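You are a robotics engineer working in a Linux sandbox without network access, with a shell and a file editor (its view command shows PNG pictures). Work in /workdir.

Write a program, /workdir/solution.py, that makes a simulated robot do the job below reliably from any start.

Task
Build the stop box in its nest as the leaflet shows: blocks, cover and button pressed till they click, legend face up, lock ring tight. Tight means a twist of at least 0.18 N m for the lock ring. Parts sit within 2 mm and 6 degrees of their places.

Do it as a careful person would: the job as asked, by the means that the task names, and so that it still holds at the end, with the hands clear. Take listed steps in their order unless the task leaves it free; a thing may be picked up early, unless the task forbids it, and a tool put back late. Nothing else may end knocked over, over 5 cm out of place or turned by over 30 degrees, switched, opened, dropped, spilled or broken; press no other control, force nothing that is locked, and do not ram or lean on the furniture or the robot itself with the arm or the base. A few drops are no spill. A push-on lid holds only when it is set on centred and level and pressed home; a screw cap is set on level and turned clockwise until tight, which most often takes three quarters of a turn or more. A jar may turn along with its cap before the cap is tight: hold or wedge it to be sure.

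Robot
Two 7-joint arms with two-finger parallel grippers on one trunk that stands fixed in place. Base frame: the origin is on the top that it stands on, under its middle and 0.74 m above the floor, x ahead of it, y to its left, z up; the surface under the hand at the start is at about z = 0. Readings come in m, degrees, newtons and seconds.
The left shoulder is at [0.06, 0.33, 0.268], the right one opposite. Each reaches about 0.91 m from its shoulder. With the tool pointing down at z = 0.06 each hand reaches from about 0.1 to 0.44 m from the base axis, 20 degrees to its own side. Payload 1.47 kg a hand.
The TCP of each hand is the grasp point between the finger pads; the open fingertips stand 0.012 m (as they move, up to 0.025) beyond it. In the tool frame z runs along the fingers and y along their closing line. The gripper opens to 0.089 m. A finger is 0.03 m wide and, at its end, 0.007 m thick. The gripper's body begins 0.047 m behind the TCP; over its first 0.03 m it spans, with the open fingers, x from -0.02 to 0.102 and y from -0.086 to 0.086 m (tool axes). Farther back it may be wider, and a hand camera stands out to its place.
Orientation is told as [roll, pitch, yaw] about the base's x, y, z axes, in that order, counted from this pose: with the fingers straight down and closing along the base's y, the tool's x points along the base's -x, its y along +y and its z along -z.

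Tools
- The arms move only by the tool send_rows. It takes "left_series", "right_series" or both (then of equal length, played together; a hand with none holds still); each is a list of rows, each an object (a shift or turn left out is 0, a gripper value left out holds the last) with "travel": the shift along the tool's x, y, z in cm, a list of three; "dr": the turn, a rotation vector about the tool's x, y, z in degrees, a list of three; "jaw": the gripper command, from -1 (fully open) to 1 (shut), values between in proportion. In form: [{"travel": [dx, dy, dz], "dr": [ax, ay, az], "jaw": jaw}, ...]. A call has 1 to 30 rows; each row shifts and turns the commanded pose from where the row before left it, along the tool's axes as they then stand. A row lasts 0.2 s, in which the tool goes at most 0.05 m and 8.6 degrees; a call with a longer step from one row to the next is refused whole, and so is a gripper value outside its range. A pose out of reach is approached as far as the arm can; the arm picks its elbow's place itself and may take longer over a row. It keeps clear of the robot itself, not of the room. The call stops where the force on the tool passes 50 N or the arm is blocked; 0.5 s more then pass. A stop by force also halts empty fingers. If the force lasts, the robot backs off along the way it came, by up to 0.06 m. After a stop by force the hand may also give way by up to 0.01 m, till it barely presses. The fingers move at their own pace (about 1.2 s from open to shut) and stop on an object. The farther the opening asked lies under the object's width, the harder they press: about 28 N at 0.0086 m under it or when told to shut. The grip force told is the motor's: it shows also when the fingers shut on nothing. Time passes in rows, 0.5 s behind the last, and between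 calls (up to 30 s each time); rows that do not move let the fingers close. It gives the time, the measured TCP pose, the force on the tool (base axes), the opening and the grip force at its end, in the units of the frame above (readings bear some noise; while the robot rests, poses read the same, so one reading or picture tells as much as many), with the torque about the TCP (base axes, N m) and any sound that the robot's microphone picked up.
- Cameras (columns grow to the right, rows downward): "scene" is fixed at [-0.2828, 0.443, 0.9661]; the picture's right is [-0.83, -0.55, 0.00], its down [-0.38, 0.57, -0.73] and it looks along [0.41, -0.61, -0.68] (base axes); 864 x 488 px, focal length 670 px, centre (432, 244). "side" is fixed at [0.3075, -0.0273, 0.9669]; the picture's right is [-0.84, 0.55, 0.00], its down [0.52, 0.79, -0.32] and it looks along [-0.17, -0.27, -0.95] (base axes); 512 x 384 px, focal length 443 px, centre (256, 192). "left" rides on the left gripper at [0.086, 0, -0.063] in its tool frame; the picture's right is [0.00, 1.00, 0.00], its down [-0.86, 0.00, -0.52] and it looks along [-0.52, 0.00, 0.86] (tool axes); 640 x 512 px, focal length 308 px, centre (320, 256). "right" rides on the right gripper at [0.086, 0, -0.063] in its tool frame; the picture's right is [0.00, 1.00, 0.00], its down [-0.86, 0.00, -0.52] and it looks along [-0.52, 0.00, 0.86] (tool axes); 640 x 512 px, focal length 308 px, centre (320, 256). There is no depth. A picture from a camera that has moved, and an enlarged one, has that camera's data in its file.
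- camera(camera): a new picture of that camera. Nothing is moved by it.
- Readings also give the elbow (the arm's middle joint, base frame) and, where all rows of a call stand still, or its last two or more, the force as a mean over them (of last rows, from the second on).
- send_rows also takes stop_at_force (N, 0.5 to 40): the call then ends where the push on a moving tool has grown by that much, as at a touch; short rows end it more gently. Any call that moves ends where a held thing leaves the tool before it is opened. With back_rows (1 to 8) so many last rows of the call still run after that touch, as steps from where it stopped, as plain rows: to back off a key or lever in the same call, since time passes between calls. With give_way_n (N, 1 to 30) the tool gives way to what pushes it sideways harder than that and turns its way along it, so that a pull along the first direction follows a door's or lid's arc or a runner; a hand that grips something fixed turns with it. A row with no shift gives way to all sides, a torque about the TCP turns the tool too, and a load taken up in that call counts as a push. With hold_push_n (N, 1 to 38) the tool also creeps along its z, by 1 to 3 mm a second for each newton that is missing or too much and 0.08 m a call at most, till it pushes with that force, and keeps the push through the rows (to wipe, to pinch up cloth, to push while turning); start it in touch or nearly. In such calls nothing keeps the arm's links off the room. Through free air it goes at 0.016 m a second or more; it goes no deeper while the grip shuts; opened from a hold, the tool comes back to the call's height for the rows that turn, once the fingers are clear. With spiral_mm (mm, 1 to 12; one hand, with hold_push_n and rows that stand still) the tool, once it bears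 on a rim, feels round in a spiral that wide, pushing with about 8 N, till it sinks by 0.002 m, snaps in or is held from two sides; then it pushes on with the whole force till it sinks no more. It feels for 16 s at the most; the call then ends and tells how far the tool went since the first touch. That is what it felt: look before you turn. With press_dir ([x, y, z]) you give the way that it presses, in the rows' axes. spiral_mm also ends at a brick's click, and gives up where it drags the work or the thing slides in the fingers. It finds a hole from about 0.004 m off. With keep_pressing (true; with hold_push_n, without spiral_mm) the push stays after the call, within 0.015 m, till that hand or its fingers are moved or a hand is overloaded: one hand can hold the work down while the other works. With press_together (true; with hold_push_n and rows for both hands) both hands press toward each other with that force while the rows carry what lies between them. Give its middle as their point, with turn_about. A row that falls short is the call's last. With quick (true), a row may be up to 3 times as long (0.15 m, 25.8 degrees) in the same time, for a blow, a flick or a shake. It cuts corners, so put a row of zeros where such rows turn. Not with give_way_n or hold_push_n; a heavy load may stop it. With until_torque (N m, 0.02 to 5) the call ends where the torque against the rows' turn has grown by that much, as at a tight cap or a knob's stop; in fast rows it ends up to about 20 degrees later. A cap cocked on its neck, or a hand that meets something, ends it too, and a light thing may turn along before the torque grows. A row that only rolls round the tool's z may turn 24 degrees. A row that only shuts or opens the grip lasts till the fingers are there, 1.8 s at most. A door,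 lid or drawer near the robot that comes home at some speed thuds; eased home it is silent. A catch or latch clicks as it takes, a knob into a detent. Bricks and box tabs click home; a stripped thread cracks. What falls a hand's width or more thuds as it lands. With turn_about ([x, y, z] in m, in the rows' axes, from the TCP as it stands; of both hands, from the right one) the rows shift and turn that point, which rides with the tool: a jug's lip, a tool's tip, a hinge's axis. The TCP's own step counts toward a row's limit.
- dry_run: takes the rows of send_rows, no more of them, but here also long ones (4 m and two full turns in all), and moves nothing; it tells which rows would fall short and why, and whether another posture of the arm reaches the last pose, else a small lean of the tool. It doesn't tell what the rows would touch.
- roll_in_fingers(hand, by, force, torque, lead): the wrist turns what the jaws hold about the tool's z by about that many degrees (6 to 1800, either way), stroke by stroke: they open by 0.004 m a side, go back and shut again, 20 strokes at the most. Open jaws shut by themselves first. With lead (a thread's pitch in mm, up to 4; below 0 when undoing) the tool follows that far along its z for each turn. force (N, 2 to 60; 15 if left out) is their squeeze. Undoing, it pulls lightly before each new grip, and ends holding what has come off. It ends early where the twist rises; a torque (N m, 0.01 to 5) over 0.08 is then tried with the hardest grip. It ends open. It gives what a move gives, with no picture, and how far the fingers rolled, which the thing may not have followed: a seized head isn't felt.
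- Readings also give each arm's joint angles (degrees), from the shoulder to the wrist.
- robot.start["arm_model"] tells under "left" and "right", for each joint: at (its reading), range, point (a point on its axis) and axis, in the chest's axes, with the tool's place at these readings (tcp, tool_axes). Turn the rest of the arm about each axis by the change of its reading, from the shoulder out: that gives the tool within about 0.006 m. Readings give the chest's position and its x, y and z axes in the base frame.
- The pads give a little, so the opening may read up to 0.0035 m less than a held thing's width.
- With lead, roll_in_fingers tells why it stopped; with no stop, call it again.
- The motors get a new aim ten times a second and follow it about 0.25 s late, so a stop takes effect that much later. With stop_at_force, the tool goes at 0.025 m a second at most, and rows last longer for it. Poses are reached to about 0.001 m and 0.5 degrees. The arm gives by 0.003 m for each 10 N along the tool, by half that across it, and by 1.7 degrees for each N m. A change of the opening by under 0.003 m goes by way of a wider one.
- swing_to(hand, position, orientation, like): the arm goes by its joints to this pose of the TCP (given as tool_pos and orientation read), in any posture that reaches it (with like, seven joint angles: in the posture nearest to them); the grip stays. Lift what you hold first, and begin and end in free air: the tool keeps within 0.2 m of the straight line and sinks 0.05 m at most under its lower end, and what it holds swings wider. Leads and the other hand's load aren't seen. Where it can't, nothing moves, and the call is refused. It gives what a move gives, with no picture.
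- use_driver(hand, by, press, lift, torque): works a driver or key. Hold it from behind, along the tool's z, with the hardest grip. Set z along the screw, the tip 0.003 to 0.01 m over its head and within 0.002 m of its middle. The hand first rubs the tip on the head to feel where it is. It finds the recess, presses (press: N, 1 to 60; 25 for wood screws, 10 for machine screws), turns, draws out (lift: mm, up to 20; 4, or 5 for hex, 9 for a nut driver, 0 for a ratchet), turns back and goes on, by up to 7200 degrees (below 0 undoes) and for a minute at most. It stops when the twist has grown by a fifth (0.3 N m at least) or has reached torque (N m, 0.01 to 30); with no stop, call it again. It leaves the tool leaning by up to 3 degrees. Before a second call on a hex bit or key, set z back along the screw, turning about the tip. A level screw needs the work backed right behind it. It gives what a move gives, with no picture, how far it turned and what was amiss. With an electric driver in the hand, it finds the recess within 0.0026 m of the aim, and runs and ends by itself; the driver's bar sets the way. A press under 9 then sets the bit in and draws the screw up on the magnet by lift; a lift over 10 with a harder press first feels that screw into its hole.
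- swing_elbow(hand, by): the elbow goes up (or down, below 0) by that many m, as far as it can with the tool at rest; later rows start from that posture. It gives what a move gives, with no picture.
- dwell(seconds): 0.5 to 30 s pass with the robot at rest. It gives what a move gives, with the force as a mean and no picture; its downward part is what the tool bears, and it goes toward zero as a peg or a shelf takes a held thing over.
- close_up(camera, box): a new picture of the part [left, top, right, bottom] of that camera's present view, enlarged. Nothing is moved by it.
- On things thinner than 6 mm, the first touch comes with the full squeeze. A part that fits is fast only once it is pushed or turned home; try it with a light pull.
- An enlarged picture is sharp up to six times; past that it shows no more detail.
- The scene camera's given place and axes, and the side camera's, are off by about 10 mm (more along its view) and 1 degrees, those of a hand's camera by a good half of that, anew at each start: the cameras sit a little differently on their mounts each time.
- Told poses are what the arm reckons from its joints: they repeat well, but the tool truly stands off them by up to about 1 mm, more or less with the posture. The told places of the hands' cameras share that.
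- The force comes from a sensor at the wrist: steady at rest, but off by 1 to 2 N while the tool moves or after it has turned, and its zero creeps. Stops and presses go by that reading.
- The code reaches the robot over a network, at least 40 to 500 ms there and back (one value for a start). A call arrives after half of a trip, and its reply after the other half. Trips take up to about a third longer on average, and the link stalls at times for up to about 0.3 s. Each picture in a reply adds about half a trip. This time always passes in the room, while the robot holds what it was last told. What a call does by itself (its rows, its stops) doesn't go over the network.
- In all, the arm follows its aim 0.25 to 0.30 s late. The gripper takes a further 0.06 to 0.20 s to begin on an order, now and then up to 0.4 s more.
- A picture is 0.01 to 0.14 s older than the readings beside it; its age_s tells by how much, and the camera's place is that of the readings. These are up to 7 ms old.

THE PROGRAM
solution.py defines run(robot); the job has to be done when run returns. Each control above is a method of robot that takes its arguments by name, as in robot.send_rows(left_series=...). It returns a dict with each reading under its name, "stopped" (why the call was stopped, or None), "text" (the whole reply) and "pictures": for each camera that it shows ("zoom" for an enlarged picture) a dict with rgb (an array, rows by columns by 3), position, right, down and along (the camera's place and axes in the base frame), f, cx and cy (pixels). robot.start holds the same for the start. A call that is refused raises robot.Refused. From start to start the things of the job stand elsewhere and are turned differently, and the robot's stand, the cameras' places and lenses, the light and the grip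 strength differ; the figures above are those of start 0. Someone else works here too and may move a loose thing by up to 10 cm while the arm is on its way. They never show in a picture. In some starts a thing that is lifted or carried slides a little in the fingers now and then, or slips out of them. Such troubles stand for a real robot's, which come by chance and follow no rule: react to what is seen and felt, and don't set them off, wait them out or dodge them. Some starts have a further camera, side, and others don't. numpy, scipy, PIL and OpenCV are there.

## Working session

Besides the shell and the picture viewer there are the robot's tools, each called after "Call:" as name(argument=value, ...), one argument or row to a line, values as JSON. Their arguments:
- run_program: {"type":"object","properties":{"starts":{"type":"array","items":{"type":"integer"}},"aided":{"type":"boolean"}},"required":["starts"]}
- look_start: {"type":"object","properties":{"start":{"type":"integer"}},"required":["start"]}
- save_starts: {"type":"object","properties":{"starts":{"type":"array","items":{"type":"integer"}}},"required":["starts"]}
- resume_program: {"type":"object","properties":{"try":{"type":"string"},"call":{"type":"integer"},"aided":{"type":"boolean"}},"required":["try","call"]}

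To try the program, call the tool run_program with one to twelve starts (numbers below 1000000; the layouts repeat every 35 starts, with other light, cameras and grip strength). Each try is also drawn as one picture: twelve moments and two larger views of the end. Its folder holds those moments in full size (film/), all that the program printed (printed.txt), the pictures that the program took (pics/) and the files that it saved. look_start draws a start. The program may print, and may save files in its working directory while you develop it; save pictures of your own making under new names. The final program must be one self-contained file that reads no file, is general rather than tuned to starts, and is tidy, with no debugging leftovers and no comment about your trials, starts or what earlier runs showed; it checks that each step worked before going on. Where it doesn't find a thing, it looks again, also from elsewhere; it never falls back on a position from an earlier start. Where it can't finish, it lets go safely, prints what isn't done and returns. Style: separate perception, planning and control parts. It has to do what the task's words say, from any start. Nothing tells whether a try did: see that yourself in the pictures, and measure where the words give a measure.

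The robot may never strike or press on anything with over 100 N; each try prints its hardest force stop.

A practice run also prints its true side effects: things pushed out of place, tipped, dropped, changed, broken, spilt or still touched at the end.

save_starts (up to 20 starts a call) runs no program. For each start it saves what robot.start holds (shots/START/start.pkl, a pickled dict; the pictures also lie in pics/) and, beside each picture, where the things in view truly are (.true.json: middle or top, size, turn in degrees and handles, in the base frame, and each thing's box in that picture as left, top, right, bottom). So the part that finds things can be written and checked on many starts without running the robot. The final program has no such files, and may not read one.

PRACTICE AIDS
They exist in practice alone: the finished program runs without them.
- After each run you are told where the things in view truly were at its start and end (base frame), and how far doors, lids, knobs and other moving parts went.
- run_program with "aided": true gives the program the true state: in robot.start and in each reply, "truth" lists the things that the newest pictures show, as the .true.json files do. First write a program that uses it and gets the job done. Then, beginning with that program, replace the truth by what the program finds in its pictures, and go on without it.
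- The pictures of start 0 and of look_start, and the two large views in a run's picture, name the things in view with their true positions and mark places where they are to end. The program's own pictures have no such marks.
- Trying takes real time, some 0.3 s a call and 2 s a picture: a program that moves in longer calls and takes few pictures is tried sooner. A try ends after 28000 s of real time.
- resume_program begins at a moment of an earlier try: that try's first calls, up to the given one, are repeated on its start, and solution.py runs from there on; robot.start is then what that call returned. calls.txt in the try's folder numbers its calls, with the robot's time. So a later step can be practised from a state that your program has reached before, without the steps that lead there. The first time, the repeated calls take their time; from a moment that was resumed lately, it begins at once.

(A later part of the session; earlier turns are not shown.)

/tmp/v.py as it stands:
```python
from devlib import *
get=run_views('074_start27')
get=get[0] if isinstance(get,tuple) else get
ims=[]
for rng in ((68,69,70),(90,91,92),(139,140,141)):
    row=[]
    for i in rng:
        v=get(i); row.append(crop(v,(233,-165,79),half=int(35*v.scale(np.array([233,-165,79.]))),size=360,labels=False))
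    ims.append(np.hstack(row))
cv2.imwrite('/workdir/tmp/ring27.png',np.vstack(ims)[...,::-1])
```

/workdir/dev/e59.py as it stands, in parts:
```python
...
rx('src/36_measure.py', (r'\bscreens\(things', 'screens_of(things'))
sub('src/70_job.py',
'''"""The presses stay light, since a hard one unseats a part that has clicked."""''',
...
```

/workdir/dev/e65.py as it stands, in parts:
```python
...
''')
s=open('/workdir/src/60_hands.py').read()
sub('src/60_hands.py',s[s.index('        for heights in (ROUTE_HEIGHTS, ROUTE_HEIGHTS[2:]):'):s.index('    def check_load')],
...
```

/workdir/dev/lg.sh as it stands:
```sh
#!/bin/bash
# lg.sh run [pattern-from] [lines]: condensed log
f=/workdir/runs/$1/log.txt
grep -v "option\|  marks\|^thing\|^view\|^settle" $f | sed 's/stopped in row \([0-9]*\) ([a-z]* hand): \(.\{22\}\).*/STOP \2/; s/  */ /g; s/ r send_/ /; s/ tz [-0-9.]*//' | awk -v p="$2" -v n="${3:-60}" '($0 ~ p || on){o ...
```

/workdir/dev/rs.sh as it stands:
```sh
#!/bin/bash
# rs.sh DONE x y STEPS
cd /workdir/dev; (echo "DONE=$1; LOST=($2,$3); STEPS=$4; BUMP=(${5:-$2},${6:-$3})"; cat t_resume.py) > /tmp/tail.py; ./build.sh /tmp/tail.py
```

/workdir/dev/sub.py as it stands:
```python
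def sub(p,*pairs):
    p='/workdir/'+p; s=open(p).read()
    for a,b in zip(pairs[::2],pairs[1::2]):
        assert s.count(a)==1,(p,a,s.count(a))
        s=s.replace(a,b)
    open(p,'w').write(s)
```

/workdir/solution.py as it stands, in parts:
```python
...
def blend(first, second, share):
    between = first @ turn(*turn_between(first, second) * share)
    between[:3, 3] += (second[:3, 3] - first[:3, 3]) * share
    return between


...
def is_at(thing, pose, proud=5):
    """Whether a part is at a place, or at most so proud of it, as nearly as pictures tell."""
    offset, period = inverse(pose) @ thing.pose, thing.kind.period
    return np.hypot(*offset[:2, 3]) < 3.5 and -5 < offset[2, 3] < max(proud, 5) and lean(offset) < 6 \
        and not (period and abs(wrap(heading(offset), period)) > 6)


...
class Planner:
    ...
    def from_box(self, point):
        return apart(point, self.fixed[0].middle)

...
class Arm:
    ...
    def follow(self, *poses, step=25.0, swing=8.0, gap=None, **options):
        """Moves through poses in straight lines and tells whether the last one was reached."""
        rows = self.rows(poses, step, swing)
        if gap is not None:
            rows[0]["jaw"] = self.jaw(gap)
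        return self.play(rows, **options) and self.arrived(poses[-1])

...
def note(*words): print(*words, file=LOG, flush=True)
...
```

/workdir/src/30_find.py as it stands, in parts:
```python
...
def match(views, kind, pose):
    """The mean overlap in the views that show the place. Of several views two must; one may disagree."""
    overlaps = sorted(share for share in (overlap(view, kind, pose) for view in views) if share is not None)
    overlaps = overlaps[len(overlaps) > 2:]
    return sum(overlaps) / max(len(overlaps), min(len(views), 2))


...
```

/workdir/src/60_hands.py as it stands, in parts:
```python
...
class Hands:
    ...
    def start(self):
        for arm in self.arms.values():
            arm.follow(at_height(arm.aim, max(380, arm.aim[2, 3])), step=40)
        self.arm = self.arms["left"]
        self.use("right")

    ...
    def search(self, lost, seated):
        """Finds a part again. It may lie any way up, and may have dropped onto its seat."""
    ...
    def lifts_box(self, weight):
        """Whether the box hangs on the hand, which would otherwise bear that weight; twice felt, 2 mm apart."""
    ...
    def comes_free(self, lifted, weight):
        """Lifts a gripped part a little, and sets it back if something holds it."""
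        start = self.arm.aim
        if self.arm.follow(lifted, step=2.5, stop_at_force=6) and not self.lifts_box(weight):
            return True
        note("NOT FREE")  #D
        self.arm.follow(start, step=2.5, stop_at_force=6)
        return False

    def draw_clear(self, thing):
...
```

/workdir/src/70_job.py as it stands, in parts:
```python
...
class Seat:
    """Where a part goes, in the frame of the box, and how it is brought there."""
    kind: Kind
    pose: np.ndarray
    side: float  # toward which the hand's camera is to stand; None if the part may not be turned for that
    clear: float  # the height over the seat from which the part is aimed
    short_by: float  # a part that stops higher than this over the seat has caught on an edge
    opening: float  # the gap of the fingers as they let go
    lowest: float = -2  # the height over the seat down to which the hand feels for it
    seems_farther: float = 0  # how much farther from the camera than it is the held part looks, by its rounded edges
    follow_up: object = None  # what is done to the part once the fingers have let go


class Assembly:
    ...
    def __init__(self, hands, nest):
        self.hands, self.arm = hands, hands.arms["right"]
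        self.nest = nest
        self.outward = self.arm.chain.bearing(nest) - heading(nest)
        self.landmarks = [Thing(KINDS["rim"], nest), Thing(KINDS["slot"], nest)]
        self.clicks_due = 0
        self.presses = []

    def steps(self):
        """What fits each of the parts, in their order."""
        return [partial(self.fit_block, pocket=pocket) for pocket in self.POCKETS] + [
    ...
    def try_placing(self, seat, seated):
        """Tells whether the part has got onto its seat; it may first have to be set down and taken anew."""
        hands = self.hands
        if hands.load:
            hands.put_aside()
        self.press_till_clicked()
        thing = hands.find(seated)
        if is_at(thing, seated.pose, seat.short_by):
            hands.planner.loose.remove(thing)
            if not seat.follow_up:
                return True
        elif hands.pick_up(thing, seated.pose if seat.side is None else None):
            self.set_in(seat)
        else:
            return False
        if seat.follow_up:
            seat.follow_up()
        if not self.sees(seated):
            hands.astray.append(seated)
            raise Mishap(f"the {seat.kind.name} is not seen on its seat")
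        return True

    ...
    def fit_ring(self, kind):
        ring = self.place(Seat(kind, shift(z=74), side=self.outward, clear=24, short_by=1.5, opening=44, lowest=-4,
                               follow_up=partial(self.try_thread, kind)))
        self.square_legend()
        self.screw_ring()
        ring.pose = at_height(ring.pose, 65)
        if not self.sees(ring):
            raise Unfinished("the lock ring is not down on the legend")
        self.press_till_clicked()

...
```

View /workdir/tmp/ring27.png

```text
The path /workdir/tmp/ring27.png does not exist. Please provide a valid path.
```

```bash
cd /workdir/dev; sed -i 's/get=get\[0\]/get=get[1]/' /tmp/v.py; PYTHONPATH=.:$PYTHONPATH python3 /tmp/v.py
```

```text
(no output)
```

View /workdir/tmp/ring27.png

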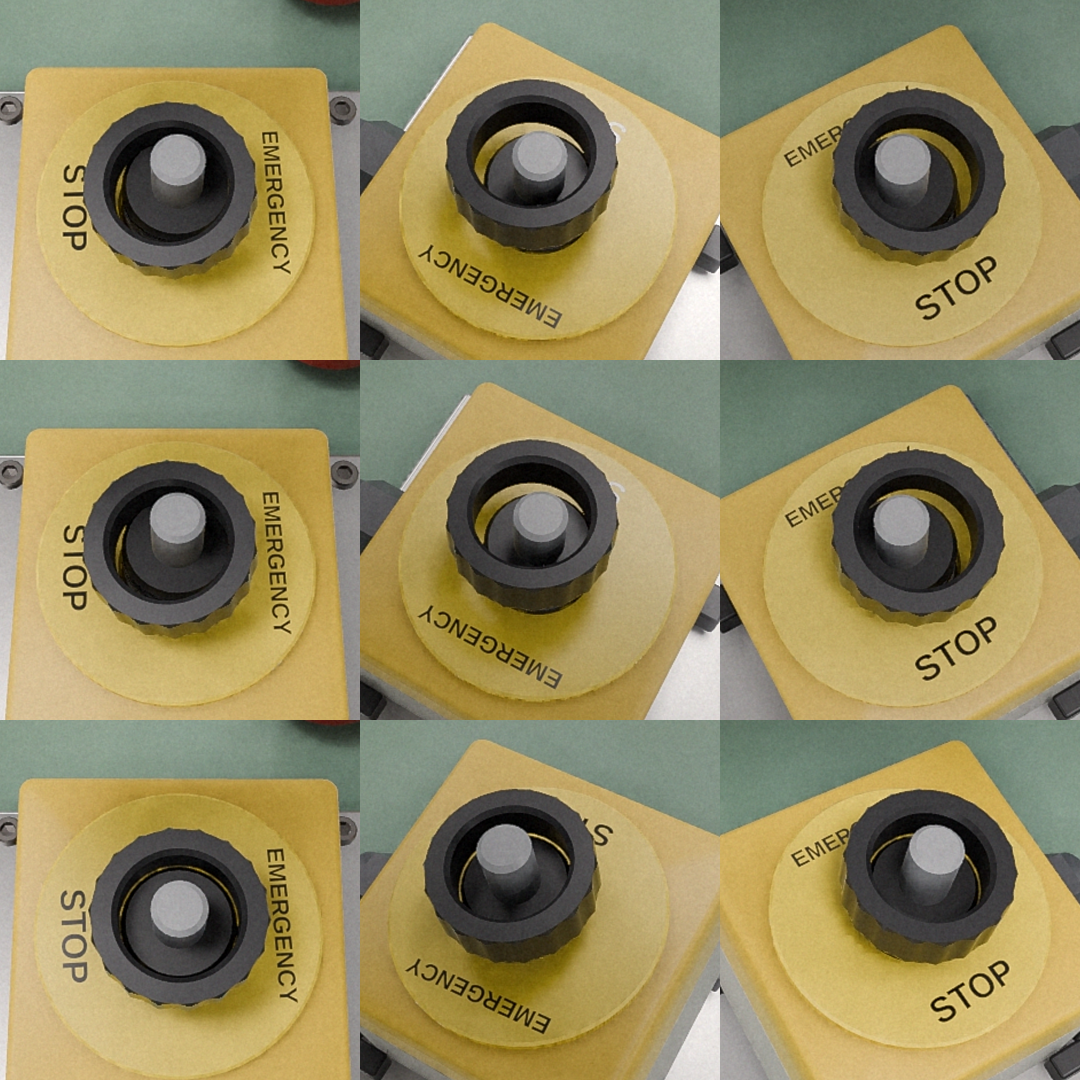

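```bash
cd /workdir; python3 - <<'E'
import re,glob
import numpy as np
for f in sorted(glob.glob('runs/0[5-7]*/log.txt')):
    L=open(f).read().split('\n'); nest=None; out=[]
    for i,l in enumerate(L):
        if l.startswith('calibrate'):
            m=re.search(r'\[(.*?)\]',l); nest=np.array(m.group(1).split(),float)[:2]
        if l.startswith('locate ring') and nest is not None:
            m=re.match(r'locate ring (\S+) flat (\S+) \[(.*?)\] lean (\S+)',l); p=np.array(m.group(3).split(),float)
            d=np.hypot(*(p[:2]-nest))
            if d<15 and p[2]>60:
                t=next((x for x in L[i:i+900] if x.startswith('truth ring') or x.startswith('thing ring')),'')
                out.append((m.group(1),round(d,1),round(p[2]),m.group(4),t[:90]))
    if out:
        print(f)
        for o in out[:6]: print('   ',o)
E
```

```text
runs/051_start188/log.txt
    ('1.33', np.float64(0.9), 78, '0.4', 'truth ring err [-0.51  0.02 -1.11] yaw 28.2 tilt 0 lean 0.4 [0.074, 0.084]')
runs/051_start190/log.txt
    ('1.50', np.float64(0.8), 80, '0.8', 'truth ring err [ 0.22 -0.11  0.8 ] yaw 109.9 tilt 0 lean 0.8 [0.074, 0.084]')
runs/051_start193/log.txt
    ('0.96', np.float64(4.2), 64, '76.0', 'truth ring err [ 0.33 -0.74 -0.  ] yaw 32.5 tilt 0 lean 0.0 [0.0, 0.01]')
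    ('0.80', np.float64(2.4), 62, '75.2', 'truth ring err [-0.63 -0.61 -0.  ] yaw -44.2 tilt 0 lean 0.0 [0.0, 0.01]')
runs/051_start196/log.txt
    ('1.50', np.float64(0.5), 74, '0.5', 'truth ring err [-0.75  0.1  -1.31] yaw -122.1 tilt 0 lean 0.5 [0.07, 0.08]')
    ('1.44', np.float64(0.3), 74, '0.2', 'truth ring err [ 0.08  0.21 -1.1 ] yaw -122.1 tilt 0 lean 0.2 [0.07, 0.08]')
    ('1.52', np.float64(0.3), 74, '0.3', 'truth ring err [ 0.02  0.23 -1.05] yaw -122.1 tilt 0 lean 0.3 [0.07, 0.08]')
    ('1.51', np.float64(0.2), 74, '0.4', 'truth ring err [-0.09  0.24 -0.82] yaw -122.1 tilt 0 lean 0.4 [0.07, 0.08]')
runs/051_start199/log.txt
    ('1.52', np.float64(0.2), 79, '0.4', 'truth ring err [0.06 0.12 0.39] yaw 143.0 tilt 0 lean 0.4 [0.074, 0.084]')
runs/051_start200/log.txt
    ('1.50', np.float64(0.8), 79, '0.3', 'truth ring err [-0.16 -0.07  0.07] yaw -82.0 tilt 0 lean 0.3 [0.074, 0.084]')
runs/051_start201/log.txt
    ('1.43', np.float64(0.6), 78, '0.6', 'truth ring err [-0.97  0.61 -0.56] yaw 10.0 tilt 0 lean 0.6 [0.074, 0.084]')
runs/051_start204/log.txt
    ('1.48', np.float64(0.5), 80, '0.3', 'truth ring err [ 0.08 -0.34  0.53] yaw 44.0 tilt 0 lean 0.3 [0.074, 0.084]')
runs/051_start207/log.txt
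    ('1.50', np.float64(0.5), 79, '0.3', 'truth ring err [-0.56 -0.51 -0.26] yaw -129.0 tilt 0 lean 0.3 [0.074, 0.084]')
runs/051_start210/log.txt
    ('1.50', np.float64(0.8), 79, '0.3', 'truth ring err [ 0.05  0.07 -0.1 ] yaw -62.9 tilt 0 lean 0.3 [0.074, 0.084]')
runs/057_start215/log.txt
    ('1.52', np.float64(0.2), 79, '0.6', 'truth ring err [-0.49  0.24 -0.35] yaw -84.8 tilt 0 lean 0.6 [0.074, 0.084]')
runs/057_start218/log.txt
    ('1.51', np.float64(0.2), 79, '0.1', 'truth ring err [ 0.74  0.1  -0.23] yaw -62.0 tilt 0 lean 0.1 [0.074, 0.084]')
runs/057_start221/log.txt
    ('0.10', np.float64(5.8), 129, '5.3', 'truth ring err [0.5  0.34 0.  ] yaw 163.7 tilt 0 lean 0.0 [0.0, 0.01]')
runs/061_start225/log.txt
    ('1.49', np.float64(0.5), 78, '0.2', 'truth ring err [-0.65  0.47 -0.88] yaw 113.1 tilt 0 lean 0.2 [0.074, 0.084]')
runs/061_start226/log.txt
    ('1.16', np.float64(0.0), 78, '0.3', 'truth ring err [ 0.24  0.89 -0.93] yaw 103.0 tilt 0 lean 0.3 [0.074, 0.084]')
runs/061_start227/log.txt
    ('1.15', np.float64(1.4), 77, '53.0', 'truth ring err [-0.4   1.13  0.76] yaw -172.4 tilt 23 lean 53.0 [0.063, 0.09]')
    ('0.05', np.float64(13.3), 131, '9.3', 'truth ring err [-0.4   1.13  0.76] yaw -172.4 tilt 23 lean 53.0 [0.063, 0.09]')
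    ('1.17', np.float64(4.1), 71, '52.4', 'truth ring err [-0.4   1.13  0.76] yaw -172.4 tilt 23 lean 53.0 [0.063, 0.09]')
    ('1.11', np.float64(1.4), 77, '54.9', 'truth ring err [-0.4   1.13  0.76] yaw -172.4 tilt 23 lean 53.0 [0.063, 0.09]')
    ('0.00', np.float64(12.7), 131, '8.7', 'truth ring err [-0.4   1.13  0.76] yaw -172.4 tilt 23 lean 53.0 [0.063, 0.09]')
    ('0.75', np.float64(1.9), 77, '50.9', 'truth ring err [-0.4   1.13  0.76] yaw -172.4 tilt 23 lean 53.0 [0.063, 0.09]')
runs/061_start232/log.txt
    ('1.19', np.float64(2.1), 77, '49.0', 'truth ring err [-0.26  0.52  0.93] yaw 117.3 tilt 21 lean 49.0 [0.066, 0.087]')
    ('1.12', np.float64(1.7), 81, '67.8', 'truth ring err [-0.26  0.52  0.93] yaw 117.3 tilt 21 lean 49.0 [0.066, 0.087]')
    ('1.17', np.float64(2.0), 77, '53.1', 'truth ring err [-0.26  0.52  0.93] yaw 117.3 tilt 21 lean 49.0 [0.066, 0.087]')
    ('1.27', np.float64(2.0), 73, '40.8', 'truth ring err [-0.26  0.52  0.93] yaw 117.3 tilt 21 lean 49.0 [0.066, 0.087]')
    ('1.17', np.float64(3.0), 79, '45.3', 'truth ring err [-0.26  0.52  0.93] yaw 117.3 tilt 21 lean 49.0 [0.066, 0.087]')
    ('0.79', np.float64(1.8), 76, '38.5', 'truth ring err [-0.26  0.52  0.93] yaw 117.3 tilt 21 lean 49.0 [0.066, 0.087]')
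runs/061_start233/log.txt
    ('1.36', np.float64(0.2), 80, '0.1', 'truth ring err [0.59 0.45 0.55] yaw 47.0 tilt 0 lean 0.1 [0.074, 0.084]')
runs/074_start0/log.txt
    ('1.13', np.float64(3.2), 74, '42.4', 'truth ring err [ 0.81 -0.19 -0.54] yaw -142.0 tilt 27 lean 44.7 [0.063, 0.091]')
    ('0.71', np.float64(6.1), 76, '83.9', 'truth ring err [ 0.81 -0.19 -0.54] yaw -142.0 tilt 27 lean 44.7 [0.063, 0.091]')
    ('1.13', np.float64(5.5), 67, '50.8', 'truth ring err [ 0.81 -0.19 -0.54] yaw -142.0 tilt 27 lean 44.7 [0.063, 0.091]')
    ('1.13', np.float64(3.0), 76, '44.8', 'truth ring err [ 0.81 -0.19 -0.54] yaw -142.0 tilt 27 lean 44.7 [0.063, 0.091]')
    ('1.07', np.float64(5.6), 69, '77.2', 'truth ring err [ 0.81 -0.19 -0.54] yaw -142.0 tilt 27 lean 44.7 [0.063, 0.091]')
    ('1.46', np.float64(3.5), 76, '44.7', 'truth ring err [ 0.81 -0.19 -0.54] yaw -142.0 tilt 27 lean 44.7 [0.063, 0.091]')
runs/074_start18/log.txt
    ('1.54', np.float64(0.2), 79, '0.3', 'truth ring err [0.68 0.06 0.13] yaw 90.1 tilt 0 lean 0.3 [0.074, 0.084]')
runs/074_start21/log.txt
    ('1.42', np.float64(0.3), 79, '0.2', 'truth ring err [ 0.36 -0.2   0.12] yaw -99.8 tilt 0 lean 0.2 [0.074, 0.084]')
runs/074_start27/log.txt
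    ('1.13', np.float64(1.7), 83, '49.4', 'truth ring err [-0.56  0.47  0.99] yaw -156.2 tilt 6 lean 27.6 [0.073, 0.088]')
    ('0.74', np.float64(5.5), 89, '96.8', 'truth ring err [-0.56  0.47  0.99] yaw -156.2 tilt 6 lean 27.6 [0.073, 0.088]')
    ('1.03', np.float64(2.5), 79, '66.5', 'truth ring err [-0.56  0.47  0.99] yaw -156.2 tilt 6 lean 27.6 [0.073, 0.088]')
    ('1.20', np.float64(3.1), 81, '27.6', 'truth ring err [-0.56  0.47  0.99] yaw -156.2 tilt 6 lean 27.6 [0.073, 0.088]')
    ('1.21', np.float64(5.7), 84, '54.1', 'truth ring err [-0.05  0.27  0.28] yaw -45.8 tilt 9 lean 44.2 [0.075, 0.092]')
    ('1.18', np.float64(5.1), 89, '57.4', 'truth ring err [-0.05  0.27  0.28] yaw -45.8 tilt 9 lean 44.2 [0.075, 0.092]')
runs/074_start3/log.txt
    ('1.51', np.float64(0.5), 80, '0.9', 'truth ring err [-0.31 -0.7   0.7 ] yaw -34.0 tilt 0 lean 0.9 [0.074, 0.084]')
```

```bash
cd /workdir; grep -n "^NEST" -B3 -A14 src/10_shapes.py; grep -n "^COVER\|^RING" -A6 src/10_shapes.py; grep -h "^HEAVY" -B3 -A6 runs/0[67]*/log.txt | grep -v "^view" | cut -c1-170 | head -90; grep -c "^NOT FREE" runs/0[4-7]*/log.txt | grep -v ":0"; grep -c "^ENGAGED" runs/0[4-7]*/log.txt | grep -v ":0"
```

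```text
123-BUTTON = Solid([lathe((20.2, 12.5), (20.2, 21.5), (15, 26.5), (8, 27.7), (2, 28), sides=64),
124-                lathe((10.4, 0), (10.4, 12.5), sides=32)])
125-WALLS = [moved(turn(z=angle), cuboid((31, 34.5), (-34.5, 34.5), (6, 36))) for angle in (0, 90, 180, 270)]
126:NEST = Solid([cuboid((-55.35, 55.35), (-55.35, 55.35), (0, 6))],
127-             blanks=[*WALLS, cuboid((-40, 40), (-40, 40), (6, 16))], spacing=3)
128-STAND = Solid([], blanks=[cuboid((-28, 28), (-28, 28), (0, 7)), lathe((16, 7), (16, 16), sides=12),
129-                          lathe((11, 16), (11, 22), sides=12)])
130-RIM = Solid([], blanks=[cuboid((-30, 30), (-30, 30), (6, 7))], marks=rim_marks(), spacing=2)
131-SLOT = Solid([], blanks=[cuboid((-30, 30), (-30, 30), (6, 7))], marks=slot_marks(), spacing=1)
132-TRUNK = Solid([], blanks=[lathe((50, 0), (50, 62), sides=24), cuboid((-60, 78), (-26, 26), (100, 127)),
133-                          lathe((20, 0), (20, 600), sides=12)])
134-
135-FULL_GAP = 88.7
136-CAMERA_MOUNT = shift(86, 0, -63) @ turn(y=-31.16) @ turn(z=90)
137-
138-
139-def fingertip(gap):
140-    """How far the fingertips stand beyond the TCP: they swing on links of 55 mm."""
116:COVER = Solid([cuboid((-34.15, 34.15), (-34.15, 34.15), (5.2, 33.4), 1.5),
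117-               lathe((11.1, 33.4), (11.1, 45.6), (10.1, 47), sides=32)],
118-              blanks=[lathe((5, 47), (5, 61), sides=12)])
119-LEGEND = Solid([lathe((28.7, 0), (29.25, 0.55), (29.25, 2.35), (28.7, 2.9), sides=72)],
120-               bore=(circle(11.3, 0), circle(11.3, 2.9)))
121:RING = Solid([lathe((16.1, 0), (16.1, 10))], marks=[(circle(12.4, 10), UP), (circle(12.4, 0), (0, 0, -1))],
122-             bore=(circle(10, 0), circle(10, 10)), creases=True)
123-BUTTON = Solid([lathe((20.2, 12.5), (20.2, 21.5), (15, 26.5), (8, 27.7), (2, 28), sides=64),
124-                lathe((10.4, 0), (10.4, 12.5), sides=32)])
125-WALLS = [moved(turn(z=angle), cuboid((31, 34.5), (-34.5, 34.5), (6, 36))) for angle in (0, 90, 180, 270)]
126-NEST = Solid([cuboid((-55.35, 55.35), (-55.35, 55.35), (0, 6))],
127-             blanks=[*WALLS, cuboid((-40, 40), (-40, 40), (6, 16))], spacing=3)
    216.8 r dwell 0 [ 333.6 -372.1   71.1  -90. ] F [ 0.3 -0.3 -0.3] tz 0.0 gap 34.0 23.8 J [-20   0 167  81]
    217.7 r send_ 1 [ 333.5 -372.    74.5  -90. ] F [ 0.1  0.  -0.6] tz 0.0 gap 34.0 23.8 J [-21   0 167  81]
    219.3 r dwell 0 [ 333.5 -372.    74.4  -90. ] F [ 0.  -0.6 -0.5] tz -0.01 gap 34.0 23.7 J [-21   0 167  81]
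HEAVY 0.7 0.6599999999999999
    220.2 r send_ 1 [ 333.2 -372.1   76.2  -90. ] F [-0.2 -0.2 -0.4] tz 0.0 gap 34.0 24.5 J [-22   0 167  81]
    221.9 r dwell 0 [ 333.2 -372.1   76.1  -90. ] F [-0.1 -0.1 -0.3] tz 0.0 gap 34.0 23.8 J [-22   0 167  81]
    222.8 r send_ 1 [ 333.4 -372.1   77.2  -90. ] F [ 0.3 -0.2  0.1] tz 0.0 gap 34.0 24.2 J [-22   1 167  82]
    225.0 r send_ 7 [ 333.3 -371.4   65.3  -90. ] F [-0.1 -1.2 -1.1] tz 0.01 gap 34.0 24.2 J [-19   1 167  82] heard: snap stopped in row 7 (right hand): the force on the
insert [-0.75 -0.  ] short by 0.7
    226.3 r send_ 1 [ 333.4 -371.5   66.3  -90. ] F [-0.4 -0.4 -0.1] tz 0.0 gap 44.0 0.1 J [-20   1 168  82]
--
    702.5 r dwell 0 [ 334.7 -364.8  103.7    0.5] F [-0.3  0.   0.3] tz 0.01 gap 32.8 23.5 J [-27  -1 164  -7]
    703.8 r send_ 1 [ 334.3 -364.9  106.     0.5] F [ 0.1 -0.2 -2.1] tz 0.0 gap 32.8 23.3 J [-27  -1 164  -7]
    705.7 r dwell 0 [ 334.5 -364.9  106.1    0.5] F [ 0.  -0.1 -2.1] tz 0.0 gap 32.8 23.1 J [-27  -1 164  -7]
HEAVY 2.2 1.0875
    706.9 r send_ 1 [ 334.1 -364.8  108.2    0.5] F [-0.1 -0.2 -2. ] tz -0.01 gap 32.8 22.5 J [-28  -1 164  -7]
    708.8 r dwell 0 [ 334.1 -364.8  108.1    0.5] F [-0.2 -0.2 -1.9] tz 0.0 gap 32.8 22.8 J [-28  -1 164  -7]
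    711.7 r send_ 11 [ 334.4 -365.1  103.8   -0. ] F [0.1 0.5 0.7] tz 0.01 gap 32.8 23.4 J [-27  -1 165  -7] stopped in row 10 (right hand): the force on the tool changed
ENGAGED short by 1.7
    713.3 r send_ 1 [ 333.5 -364.7  103.8   -0. ] F [0.2 0.  0.1] tz 0.0 gap 44.0 0.1 J [-27  -1 165  -7]
    714.9 r send_ 3 [ 333.2 -364.8  137.8   -0. ] F [ 0.3  0.1 -0.1] tz 0.0 gap 44.0 0.1 J [-32  -1 162  -7]
--
    172.3 r dwell 0 [ 233.8 -172.2   70.4  -89.8] F [-0.1  0.4 -0.2] tz 0.0 gap 34.0 25.4 J [-32   2 175 130]
    173.2 r send_ 1 [ 233.7 -172.    73.4  -89.8] F [-0.3  0.2 -0.6] tz 0.0 gap 34.0 24.8 J [-32   2 175 130]
    174.8 r dwell 0 [ 233.7 -172.    73.4  -89.8] F [ 0.1  0.4 -0.5] tz 0.0 gap 34.0 25.0 J [-32   2 175 130]
HEAVY 0.7 0.6599999999999999
    175.6 r send_ 1 [ 233.4 -172.3   75.5  -89.8] F [-0.1  0.4  0. ] tz 0.0 gap 34.0 25.1 J [-33   2 175 130]
    177.2 r dwell 0 [ 233.4 -172.3   75.4  -89.8] F [-0.1  0.3 -0.3] tz 0.0 gap 34.0 25.1 J [-33   2 175 130]
    178.4 r send_ 3 [ 232.2 -172.   111.8  -89.8] F [-0.1  0.5 -0.7] tz 0.01 gap 34.0 25.2 J [-41   2 172 130]
    179.2 r send_ 1 [ 233.4 -172.1  111.9  -89.8] F [-0.1  0.1 -0.5] tz 0.0 gap 34.0 25.4 J [-41   2 172 130]
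--
    1257.7 r send_ 1 [ 223.8 -167.3  104.5  -10.7] F [-0.2 -0.4 -0.3] tz -0.01 gap 32.8 25.3 J [-43  -3 175  54]
    1259.0 r send_ 3 [ 223.8 -167.5  109.6  -10.7] F [ 0.1  0.  -2.1] tz -0.01 gap 32.8 25.2 J [-44  -3 174  54]
    1260.6 r dwell 0 [ 223.8 -167.5  110.   -10.7] F [ 0.1  0.  -1.9] tz -0.01 gap 32.8 24.9 J [-45  -3 174  54]
HEAVY 1.7999999999999998 1.0875
    1261.5 r send_ 1 [ 224.5 -167.1  112.1  -10.7] F [-0.1  0.1 -2.2] tz 0.0 gap 32.8 25.4 J [-45  -3 174  54]
    1263.1 r dwell 0 [ 224.5 -167.2  112.1  -10.7] F [-0.1  0.1 -2. ] tz -0.01 gap 32.8 25.7 J [-45  -3 174  54]
NOT FREE
    1264.3 r send_ 3 [ 224.6 -167.1  112.   -10.7] F [ 0.1 -0.1 -2. ] tz 0.0 gap 32.8 25.6 J [-44  -3 174  54] stopped in row 3 (right hand): the force on the tool change
    1265.5 r send_ 1 [ 223.8 -167.4  111.9  -10.7] F [0.3 0.1 0.2] tz 0.01 gap 48.8 0.0 J [-45  -2 174  54]
    1267.0 r send_ 4 [ 223.3 -170.5  159.8  -10.7] F [ 0.3  0.  -0.4] tz 0.01 gap 48.8 0.0 J [-52  -2 169  54]
--
    1723.7 r send_ 1 [ 237.8 -182.6  105.7  -61.7] F [ 0.  -0.1  0.4] tz 0.0 gap 32.8 24.8 J [-44  -2 175 104]
    1725.0 r send_ 3 [ 238.  -182.8  109.9  -61.7] F [ 0.   0.1 -2.1] tz -0.01 gap 32.8 25.1 J [-45  -2 175 103]
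    1726.5 r dwell 0 [ 237.9 -182.8  109.8  -61.7] F [-0.2  0.1 -2.1] tz -0.01 gap 32.8 25.3 J [-45  -2 175 103]
HEAVY 1.8 1.0875000000000001
    1727.4 r send_ 1 [ 237.9 -182.7  112.6  -61.7] F [ 0.2  0.  -1.8] tz -0.01 gap 32.8 25.2 J [-46  -2 175 103]
    1729.0 r dwell 0 [ 237.8 -182.8  112.4  -61.7] F [ 0.1 -0.1 -2.1] tz -0.01 gap 32.8 25.3 J [-46  -2 175 103]
NOT FREE
    1730.5 r send_ 3 [ 238.  -182.8  107.6  -61.7] F [-0.1 -0.1 -1.9] tz -0.01 gap 32.8 25.1 J [-45  -1 175 103] stopped in row 3 (right hand): the force on the tool chan
    1731.7 r send_ 1 [ 238.1 -182.7  107.3  -61.7] F [-0.2 -0.2  0.1] tz 0.01 gap 48.8 0.1 J [-44  -1 175 103]
    1733.2 r send_ 4 [ 235.6 -184.   160.3  -61.7] F [ 0.  -0.3  0.1] tz 0.0 gap 48.8 0.0 J [-53  -1 169 103]
--
    2158.3 r send_ 1 [ 238.2 -190.1  104.6  105.2] F [0.1 0.  0.3] tz -0.02 gap 32.8 25.4 J [-47  -6 177 -88]
    2159.6 r send_ 3 [ 237.7 -190.   108.8  105.3] F [ 0.2  0.  -1.8] tz 0.0 gap 32.8 24.9 J [-48  -6 177 -87]
    2161.2 r dwell 0 [ 237.7 -190.   108.7  105.3] F [ 0.4  0.4 -2. ] tz 0.0 gap 32.8 25.9 J [-48  -6 177 -87]
HEAVY 2.2 1.0875
    2162.0 r send_ 1 [ 237.5 -189.9  110.9  105.3] F [-0.1  0.4 -1.9] tz 0.0 gap 32.8 25.5 J [-48  -6 177 -87]
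    2163.6 r dwell 0 [ 237.5 -189.9  110.9  105.3] F [ 0.3  0.  -2. ] tz 0.0 gap 32.8 25.3 J [-48  -6 177 -87]
NOT FREE
    2164.9 r send_ 3 [ 237.7 -190.   104.8  105.3] F [ 0.   0.  -0.2] tz 0.01 gap 32.8 25.7 J [-47  -6 178 -88]
    2166.2 r send_ 1 [ 237.6 -190.   104.8  105.3] F [ 0.  -0.2  0. ] tz 0.0 gap 48.8 0.1 J [-47  -6 178 -88]
    2167.6 r send_ 4 [ 242.4 -207.5  159.3  105.2] F [-0.1  0.1 -0.3] tz 0.0 gap 48.8 0.1 J [-56  -7 172 -87]
--
    2703.7 r send_ 1 [ 233.2 -168.9  108.6   75.2] F [0.  0.1 0.3] tz -0.01 gap 32.8 25.8 J [-38   1 171 -35]
    2705.1 r send_ 3 [ 233.1 -169.1  112.7   75.2] F [-0.1 -0.1 -2.3] tz 0.0 gap 32.8 25.8 J [-39   1 170 -35]
    2706.7 r dwell 0 [ 233.  -169.2  112.6   75.2] F [ 0.  -0.2 -2.1] tz 0.0 gap 32.8 25.8 J [-39   1 170 -35]
HEAVY 2.0 1.0875
    2707.6 r send_ 1 [ 232.9 -169.1  115.6   75.2] F [ 0.1  0.  -2.6] tz -0.01 gap 32.8 26.2 J [-40   1 170 -35]
    2709.2 r dwell 0 [ 232.9 -169.1  115.6   75.2] F [-0.1  0.2 -2.4] tz -0.01 gap 32.8 26.1 J [-40   1 170 -35]
NOT FREE
    2710.5 r send_ 3 [ 233.1 -169.   108.6   75.2] F [ 0.1 -0.1 -1.7] tz 0.0 gap 32.8 26.2 J [-38   1 171 -35]
    2711.8 r send_ 1 [ 233.1 -169.   108.6   75.2] F [0.3 0.  0.3] tz 0.0 gap 48.8 0.0 J [-38   1 171 -35]
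    2713.2 r send_ 4 [ 234.4 -169.   164.    75.3] F [-0.2 -0.1  0.4] tz 0.0 gap 48.8 0.1 J [-45   0 165 -35]
--
    2746.7 r send_ 1 [ 229.3 -175.7  106.7   45.6] F [-0.3 -0.3  0.3] tz -0.01 gap 32.8 25.0 J [-40   0 172 -15]
    2748.0 r send_ 3 [ 229.5 -175.6  110.6   45.6] F [ 0.3  0.  -2.1] tz 0.01 gap 32.8 25.3 J [-41   0 172 -14]
    2749.5 r dwell 0 [ 229.5 -175.5  110.6   45.6] F [ 0.  -0.1 -2.3] tz 0.0 gap 32.8 25.9 J [-41   0 172 -14]
HEAVY 2.5999999999999996 1.0875
    2750.4 r send_ 1 [ 229.2 -175.6  113.1   45.6] F [ 0.1 -0.2 -2.4] tz -0.01 gap 32.8 25.4 J [-41   0 172 -14]
    2752.0 r dwell 0 [ 229.1 -175.6  112.9   45.6] F [ 0.  -0.1 -2.3] tz -0.01 gap 32.8 25.1 J [-41   0 172 -14]
NOT FREE
    2753.3 r send_ 3 [ 229.3 -175.6  106.8   45.6] F [-0.2 -0.4  0. ] tz -0.01 gap 32.8 25.8 J [-40   0 172 -15]
    2754.5 r send_ 1 [ 229.3 -175.6  106.8   45.6] F [0.  0.1 0.2] tz 0.01 gap 48.8 0.0 J [-40   0 172 -15]
    2756.0 r send_ 4 [ 234.  -180.2  161.6   45.5] F [-0.2  0.2 -0.2] tz 0.0 gap 48.8 0.0 J [-47   0 166 -14]
--
    2788.9 r send_ 1 [ 232.1 -173.7  105.7   90.3] F [-0.1  0.1  0.2] tz 0.0 gap 32.8 25.1 J [-52  -1 181 -67]
    2790.2 r send_ 3 [ 231.6 -173.7  110.4   90.3] F [ 0.  -0.1 -2.1] tz 0.0 gap 32.8 25.7 J [-54  -1 181 -67]
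    2791.7 r dwell 0 [ 231.5 -173.7  110.3   90.3] F [ 0.  -0.4 -2.1] tz 0.0 gap 32.8 25.3 J [-54  -1 181 -67]
HEAVY 2.1 1.0875
runs/051_start196/log.txt:3
runs/051_start199/log.txt:1
runs/057_start217/log.txt:2
runs/074_start27/log.txt:22
runs/068_start238/log.txt:1
runs/074_start30/log.txt:1
```

```bash
cd /workdir/dev; cat > e66.py <<'E'
from sub import sub
sub('src/60_hands.py',
'''        start = self.arm.aim
        if self.arm.follow(lifted, step=2.5, stop_at_force=6) and not self.lifts_box(weight):
            return True
        note("NOT FREE")  #D
        self.arm.follow(start, step=2.5, stop_at_force=6)
        return False
''',
'''        arm, start = self.arm, self.arm.aim
        stages = (0.4, 1) if self.planner.from_box(start[:3, 3]) < 40 else (1,)
        if all(arm.follow(blend(start, lifted, stage), step=2.5, stop_at_force=6) and not self.lifts_box(weight)
               for stage in stages):
            return True
        note("NOT FREE")  #D
        if not arm.follow(start, step=1, stop_at_force=6):
            arm.follow(start, step=1, stop_at_force=12)
        return False
''')
sub('src/70_job.py',
'''    follow_up: object = None  # what is done to the part once the fingers have let go
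''',
'''    follow_up: object = None  # what is done to the part once the fingers have let go
    catches: float = 0  # a part that has dropped this near to its place may be caught there, however it leans
''',
'''        self.presses = []

    def steps''','''        self.presses = []
        self.caught = False  # whether the last try took the part for caught on its seat

    def steps''',
'''        if is_at(thing, seated.pose, seat.short_by):
''','''        self.caught = not self.caught and np.linalg.norm(thing.middle - seated.middle) < seat.catches
        if self.caught or is_at(thing, seated.pose, seat.short_by):
''',
'''                               follow_up=partial(self.try_thread, kind)))''',
'''                               follow_up=partial(self.try_thread, kind), catches=7))''')
E
PYTHONPATH=.:$PYTHONPATH python3 e66.py; ./rs.sh 6 233 -165 2; tail -5 ../solution.py
```

```text
def look(self, around=None, radius=0.0):
    if self.side not in self.robot.start["pictures"]:
        self.robot.start["pictures"].update(self.robot.camera(camera=self.side)["pictures"])
    return _look(self, around, radius)
Arm.look = look
```

Call:
resume_program(
  try="074_start27",
  call=678,
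  aided=true,
)

```text
start 27: the program ran to its end; ended at 1878 s after 782 calls; force stops 0; side effects: none; picture: runs/075_start27/film.png
truly, at the start (base frame, m): cable gland middle [0.352, -0.132, 0.01], turned 5.0 degrees; legend plate middle [0.258, 0.14, 0.018], turned -90.0 degrees; stop box cover middle [0.084, -0.166, 0.031], turned -146.0 degrees; lock ring middle [0.342, -0.207, 0.005], turned -93.0 degrees; mushroom button middle [0.28, -0.065, 0.014], turned -7.0 degrees; red contact block middle [0.342, -0.063, 0.022], turned 30.0 degrees; green contact block middle [0.103, 0.005, 0.022], turned 18.0 degrees; red contact block middle [-0.019, 0.169, 0.022], turned -12.0 degrees; safety goggles middle [0.418, -0.68, 0.257], turned -80.0 degrees; leaflet middle [0.523, -0.019, 0.133], turned -93.0 degrees; top tool cabinet drawer middle [0.316, -0.83, 0.123], slid to 0.0 (shut 0.0, open 0.375); stop box base middle [0.233, -0.165, 0.021], turned -90.0 degrees; second tool cabinet drawer middle [0.316, -0.83, 0.015], slid to 0.0 (shut 0.0, open 0.375)
truly, at the end (base frame, m): cable gland middle [0.233, -0.21, 0.025], turned -91.0 degrees; legend plate middle [0.233, -0.165, 0.064], turned -91.0 degrees; stop box cover middle [0.233, -0.165, 0.06], turned 179.0 degrees; lock ring middle [0.233, -0.165, 0.07], turned -26.0 degrees; mushroom button middle [0.233, -0.165, 0.093], turned -22.0 degrees; red contact block middle [0.233, -0.181, 0.032], turned 90.0 degrees; green contact block middle [0.233, -0.165, 0.032], turned -91.0 degrees; red contact block middle [0.233, -0.149, 0.032], turned 90.0 degrees; stop box base middle [0.233, -0.165, 0.021], turned -91.0 degrees; joint cover middle [0.223, 0.425, 0.083],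 turned -90.0 degrees; leaflet middle [0.523, -0.019, 0.133], turned -93.0 degrees; leaflet middle [0.522, 0.495, 0.133], turned -90.0 degrees
truly, parts that move: top tool cabinet drawer slides from 0 (shut) to 375 (open) mm: 0 at the start, 0 to 0 on the way, 0 at the end; second tool cabinet drawer slides from 0 (shut) to 375 (open) mm: 0 at the start, 0 to 0 on the way, 0 at the end
  return _methods._mean(a, axis=axis, dtype=dtype,
  ret = ret.dtype.type(ret / rcount)
Trying again: the ring is not seen on its seat.
Trying again: the fingers did not get hold of the ring.
```

```bash
cd /workdir; dev/lg.sh 075_start27 "^STEP ring" 900 | grep -v "swing 0\|^LEAD" | cut -c1-190 | awk 'NR<400' | grep -v "^ *[0-9.]* *[0-9] \[" | head -70
```

```text
STEP ring
locate ring 1.17 flat 0.12 [ 231.14 -167.45 80.67] lean 20.7 0.0
refused 2 [-196.15 55.05 400. 180. ] [139.21 23.19 -0. 62.45 -30.01 122.92 -50.9 ]
refused 1 [-25.3 75.54 382.89 92.95] [103.21 5.7 0.65 82.83 -3.16 110.26 9.3 ]
refused 0 [-25.3 75.54 382.89 92.95] [103.21 5.7 0.65 82.83 -3.16 110.26 9.3 ]
refused 2 [-196.15 55.05 400. 180. ] [139.21 23.19 -0. 62.45 -30.01 122.92 -50.9 ]
refused 1 [-196.15 55.05 400. 180. ] [139.21 23.19 -0. 62.45 -30.01 122.92 -50.9 ]
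refused 0 [-123.18 74.63 391.07 146.84] [121.01 16.8 5.35 69.43 -20.21 118.81 -27.95]
refused 2 [-65.11 167.83 389.75 114.77] [109.48 40.04 -0. 31.03 -11.61 129.35 -12.41]
refused 1 [-60.85 132.58 398.12 114.87] [106.14 25.22 5.35 53.71 -11.01 122.02 -8.7 ]
refused 0 [-60.9 107. 396.26 114.91] [104.47 17.81 8.02 65.06 -10.7 118.36 -6.85]
refused 2 [-65.11 167.83 389.75 114.77] [109.48 40.04 -0. 31.03 -11.61 129.35 -12.41]
refused 1 [-60.85 132.58 398.12 114.87] [106.14 25.22 5.35 53.71 -11.01 122.02 -8.7 ]
refused 0 [-60.9 107. 396.26 114.91] [104.47 17.81 8.02 65.06 -10.7 118.36 -6.85]
locate ring 0.75 flat 0.03 [ 231.57 -170.28 86.85] lean 88.5 90.0
locate ring 0.63 flat 0.68 [ 209.44 -139.66 6.02] lean 4.2 0.0
locate ring 1.05 flat 0.07 [ 230.69 -167.52 79.62] lean 49.5 90.0
locate ring 1.19 flat 0.12 [ 231.09 -167.47 80.85] lean 22.0 0.0
locate ring 1.00 flat 0.07 [ 232.01 -168.28 80.64] lean 60.0 90.0
locate ring 1.19 flat 0.13 [ 230.97 -166.74 78.06] lean 45.9 0.0
NO REACH [203.91 266.39 185. 30. ]
NO REACH [ 203.91 266.39 185. -150. ]
locate ring 0.83 flat 0.95 [ 206.14 -189.5 3.57] lean 8.5 0.0
locate ring 1.39 flat 0.06 [ 231.27 -167.51 80.35] lean 5.8 90.0
truth ring err [-0.73 0.49 0.35] yaw -70.8 tilt 6 lean 5.8 [0.073, 0.088]
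 1110.5  18 [ 233.4 -164.8 110.8 43.7] F [ 0.1 -0.3 0.5] gap 24.8 0.0 J [-39 0 171 0] STOP the force on the tool 
press 2 at 2.0
truth ring err [ 0.99 3.23 -1. ] yaw -70.9 tilt 5 lean 0.0 [0.074, 0.086]
fit ring [-0.14 -1.37 -1.06 0. 0. 0. ] 0.45
MISHAP the ring is not seen on its seat
locate ring 1.20 flat 0.14 [ 231.64 -167.72 80.64] lean 30.0 0.0
locate ring 0.88 flat 0.40 [ 34.46 -34.7 73.05] lean 76.0 90.0
locate ring 0.77 flat 0.02 [ 228.4 -163.64 86.36] lean 85.5 90.0
locate ring 0.89 flat 0.08 [ 225.99 -166.18 82.16] lean 57.1 90.0
locate ring 1.10 flat 0.07 [ 230.49 -167.65 78.05] lean 45.5 0.0
locate ring 1.21 flat 0.15 [ 231.31 -167.58 80.56] lean 28.1 0.0
locate ring 0.92 flat 0.71 [ 231.77 -165.82 77.28] lean 10.2 90.0
locate ring 1.16 flat 0.13 [ 231.08 -167.68 81.43] lean 23.6 0.0
locate ring 0.35 flat 0.36 [ 75.07 -274.04 15.62] lean 87.3 90.0
TIGHT ROUTE 0 0
NO ROUTE [ 79.91 56.09 215.45 60. ] [ -17.29 -112.27 215.45 -120. ]
TIGHT ROUTE 0 0
NO ROUTE [ 79.91 56.09 215.45 60. ] [ -17.29 -112.27 215.45 -120. ]
locate ring 1.10 flat 0.33 [ 30.3 -40.36 56.31] lean 87.2 90.0
refused 2 [-192.38 46.02 400. -180. ] [139.59 20.79 -0. 65.88 -29.51 122.22 -49.91]
refused 1 [-22.22 65.94 382.56 92.56] [102.65 3.89 0.95 85.09 -2.9 110.16 9.5 ]
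refused 0 [-22.22 65.94 382.56 92.56] [102.65 3.89 0.95 85.09 -2.9 110.16 9.5 ]
refused 2 [-192.38 46.02 400. -180. ] [139.59 20.79 -0. 65.88 -29.51 122.22 -49.91]
refused 1 [-192.38 46.02 400. -180. ] [139.59 20.79 -0. 65.88 -29.51 122.22 -49.91]
refused 0 [-192.38 46.02 400. -180. ] [139.59 20.79 -0. 65.88 -29.51 122.22 -49.91]
refused 2 [ 147.68 153.74 260. -150. ] [ 71.52 18.41 0. 87.77 16.29 92.94 -140.4 ]
refused 1 [ -2.91 125.31 314.37 -176.63] [ 94.51 16.61 4.85 80.03 -2.05 105.72 -83.5 ]
refused 0 [ -2.91 125.31 314.37 -176.63] [ 94.51 16.61 4.85 80.03 -2.05 105.72 -83.5 ]
refused 2 [ 147.68 153.74 260. -150. ] [ 71.52 18.41 0. 87.77 16.29 92.94 -140.4 ]
refused 1 [ 31.33 135.51 298.47 -170.85] [ 88.36 17.06 4.1 82.03 2.4 102.52 -97.75]
refused 0 [ -18.43 119.23 322.28 -179.51] [ 96.78 16.38 6.15 79.17 -4.55 107.31 -76.43]
refused 2 [235.54 182. 260. -60. ] [ 64.16 2.64 0. 114.19 26.49 51.62 109.62]
refused 1 [ 40.83 169.11 287.55 60.37] [84.68 9.17 4.1 95.25 7.5 81.86 27.26]
refused 0 [-20.12 136.31 313.05 115.45] [ 94.94 12.44 6.15 85.77 -2. 96.98 -13.92]
NO REACH [205. 265.6 201.32 90. ]
TIGHT ROUTE 20 -106.64014776976774
refused 2 [ 105.37 181.78 400. -120. ] [ 91.18 -17.65 0. 121.69 -28.62 44. -133.7 ]
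refused 1 [ 105.37 181.78 400. -120. ] [ 91.18 -17.65 0. 121.69 -28.62 44. -133.7 ]
refused 0 [ 105.37 181.78 400. -120. ] [ 91.18 -17.65 0. 121.69 -28.62 44. -133.7 ]
TIGHT ROUTE 12 -93.83221700587252
refused 2 [ 105.37 181.78 400. -120. ] [ 91.18 -17.65 0. 121.69 -28.62 44. -133.7 ]
refused 1 [ 105.37 181.78 400. -120. ] [ 91.18 -17.65 0. 121.69 -28.62 44. -133.7 ]
refused 0 [ 105.37 181.78 400. -120. ] [ 91.18 -17.65 0. 121.69 -28.62 44. -133.7 ]
TIGHT ROUTE 20 -9.284477195145882
locate ring 0.92 flat 0.09 [ 223.71 -171.19 76.28] lean 74.8 90.0
```

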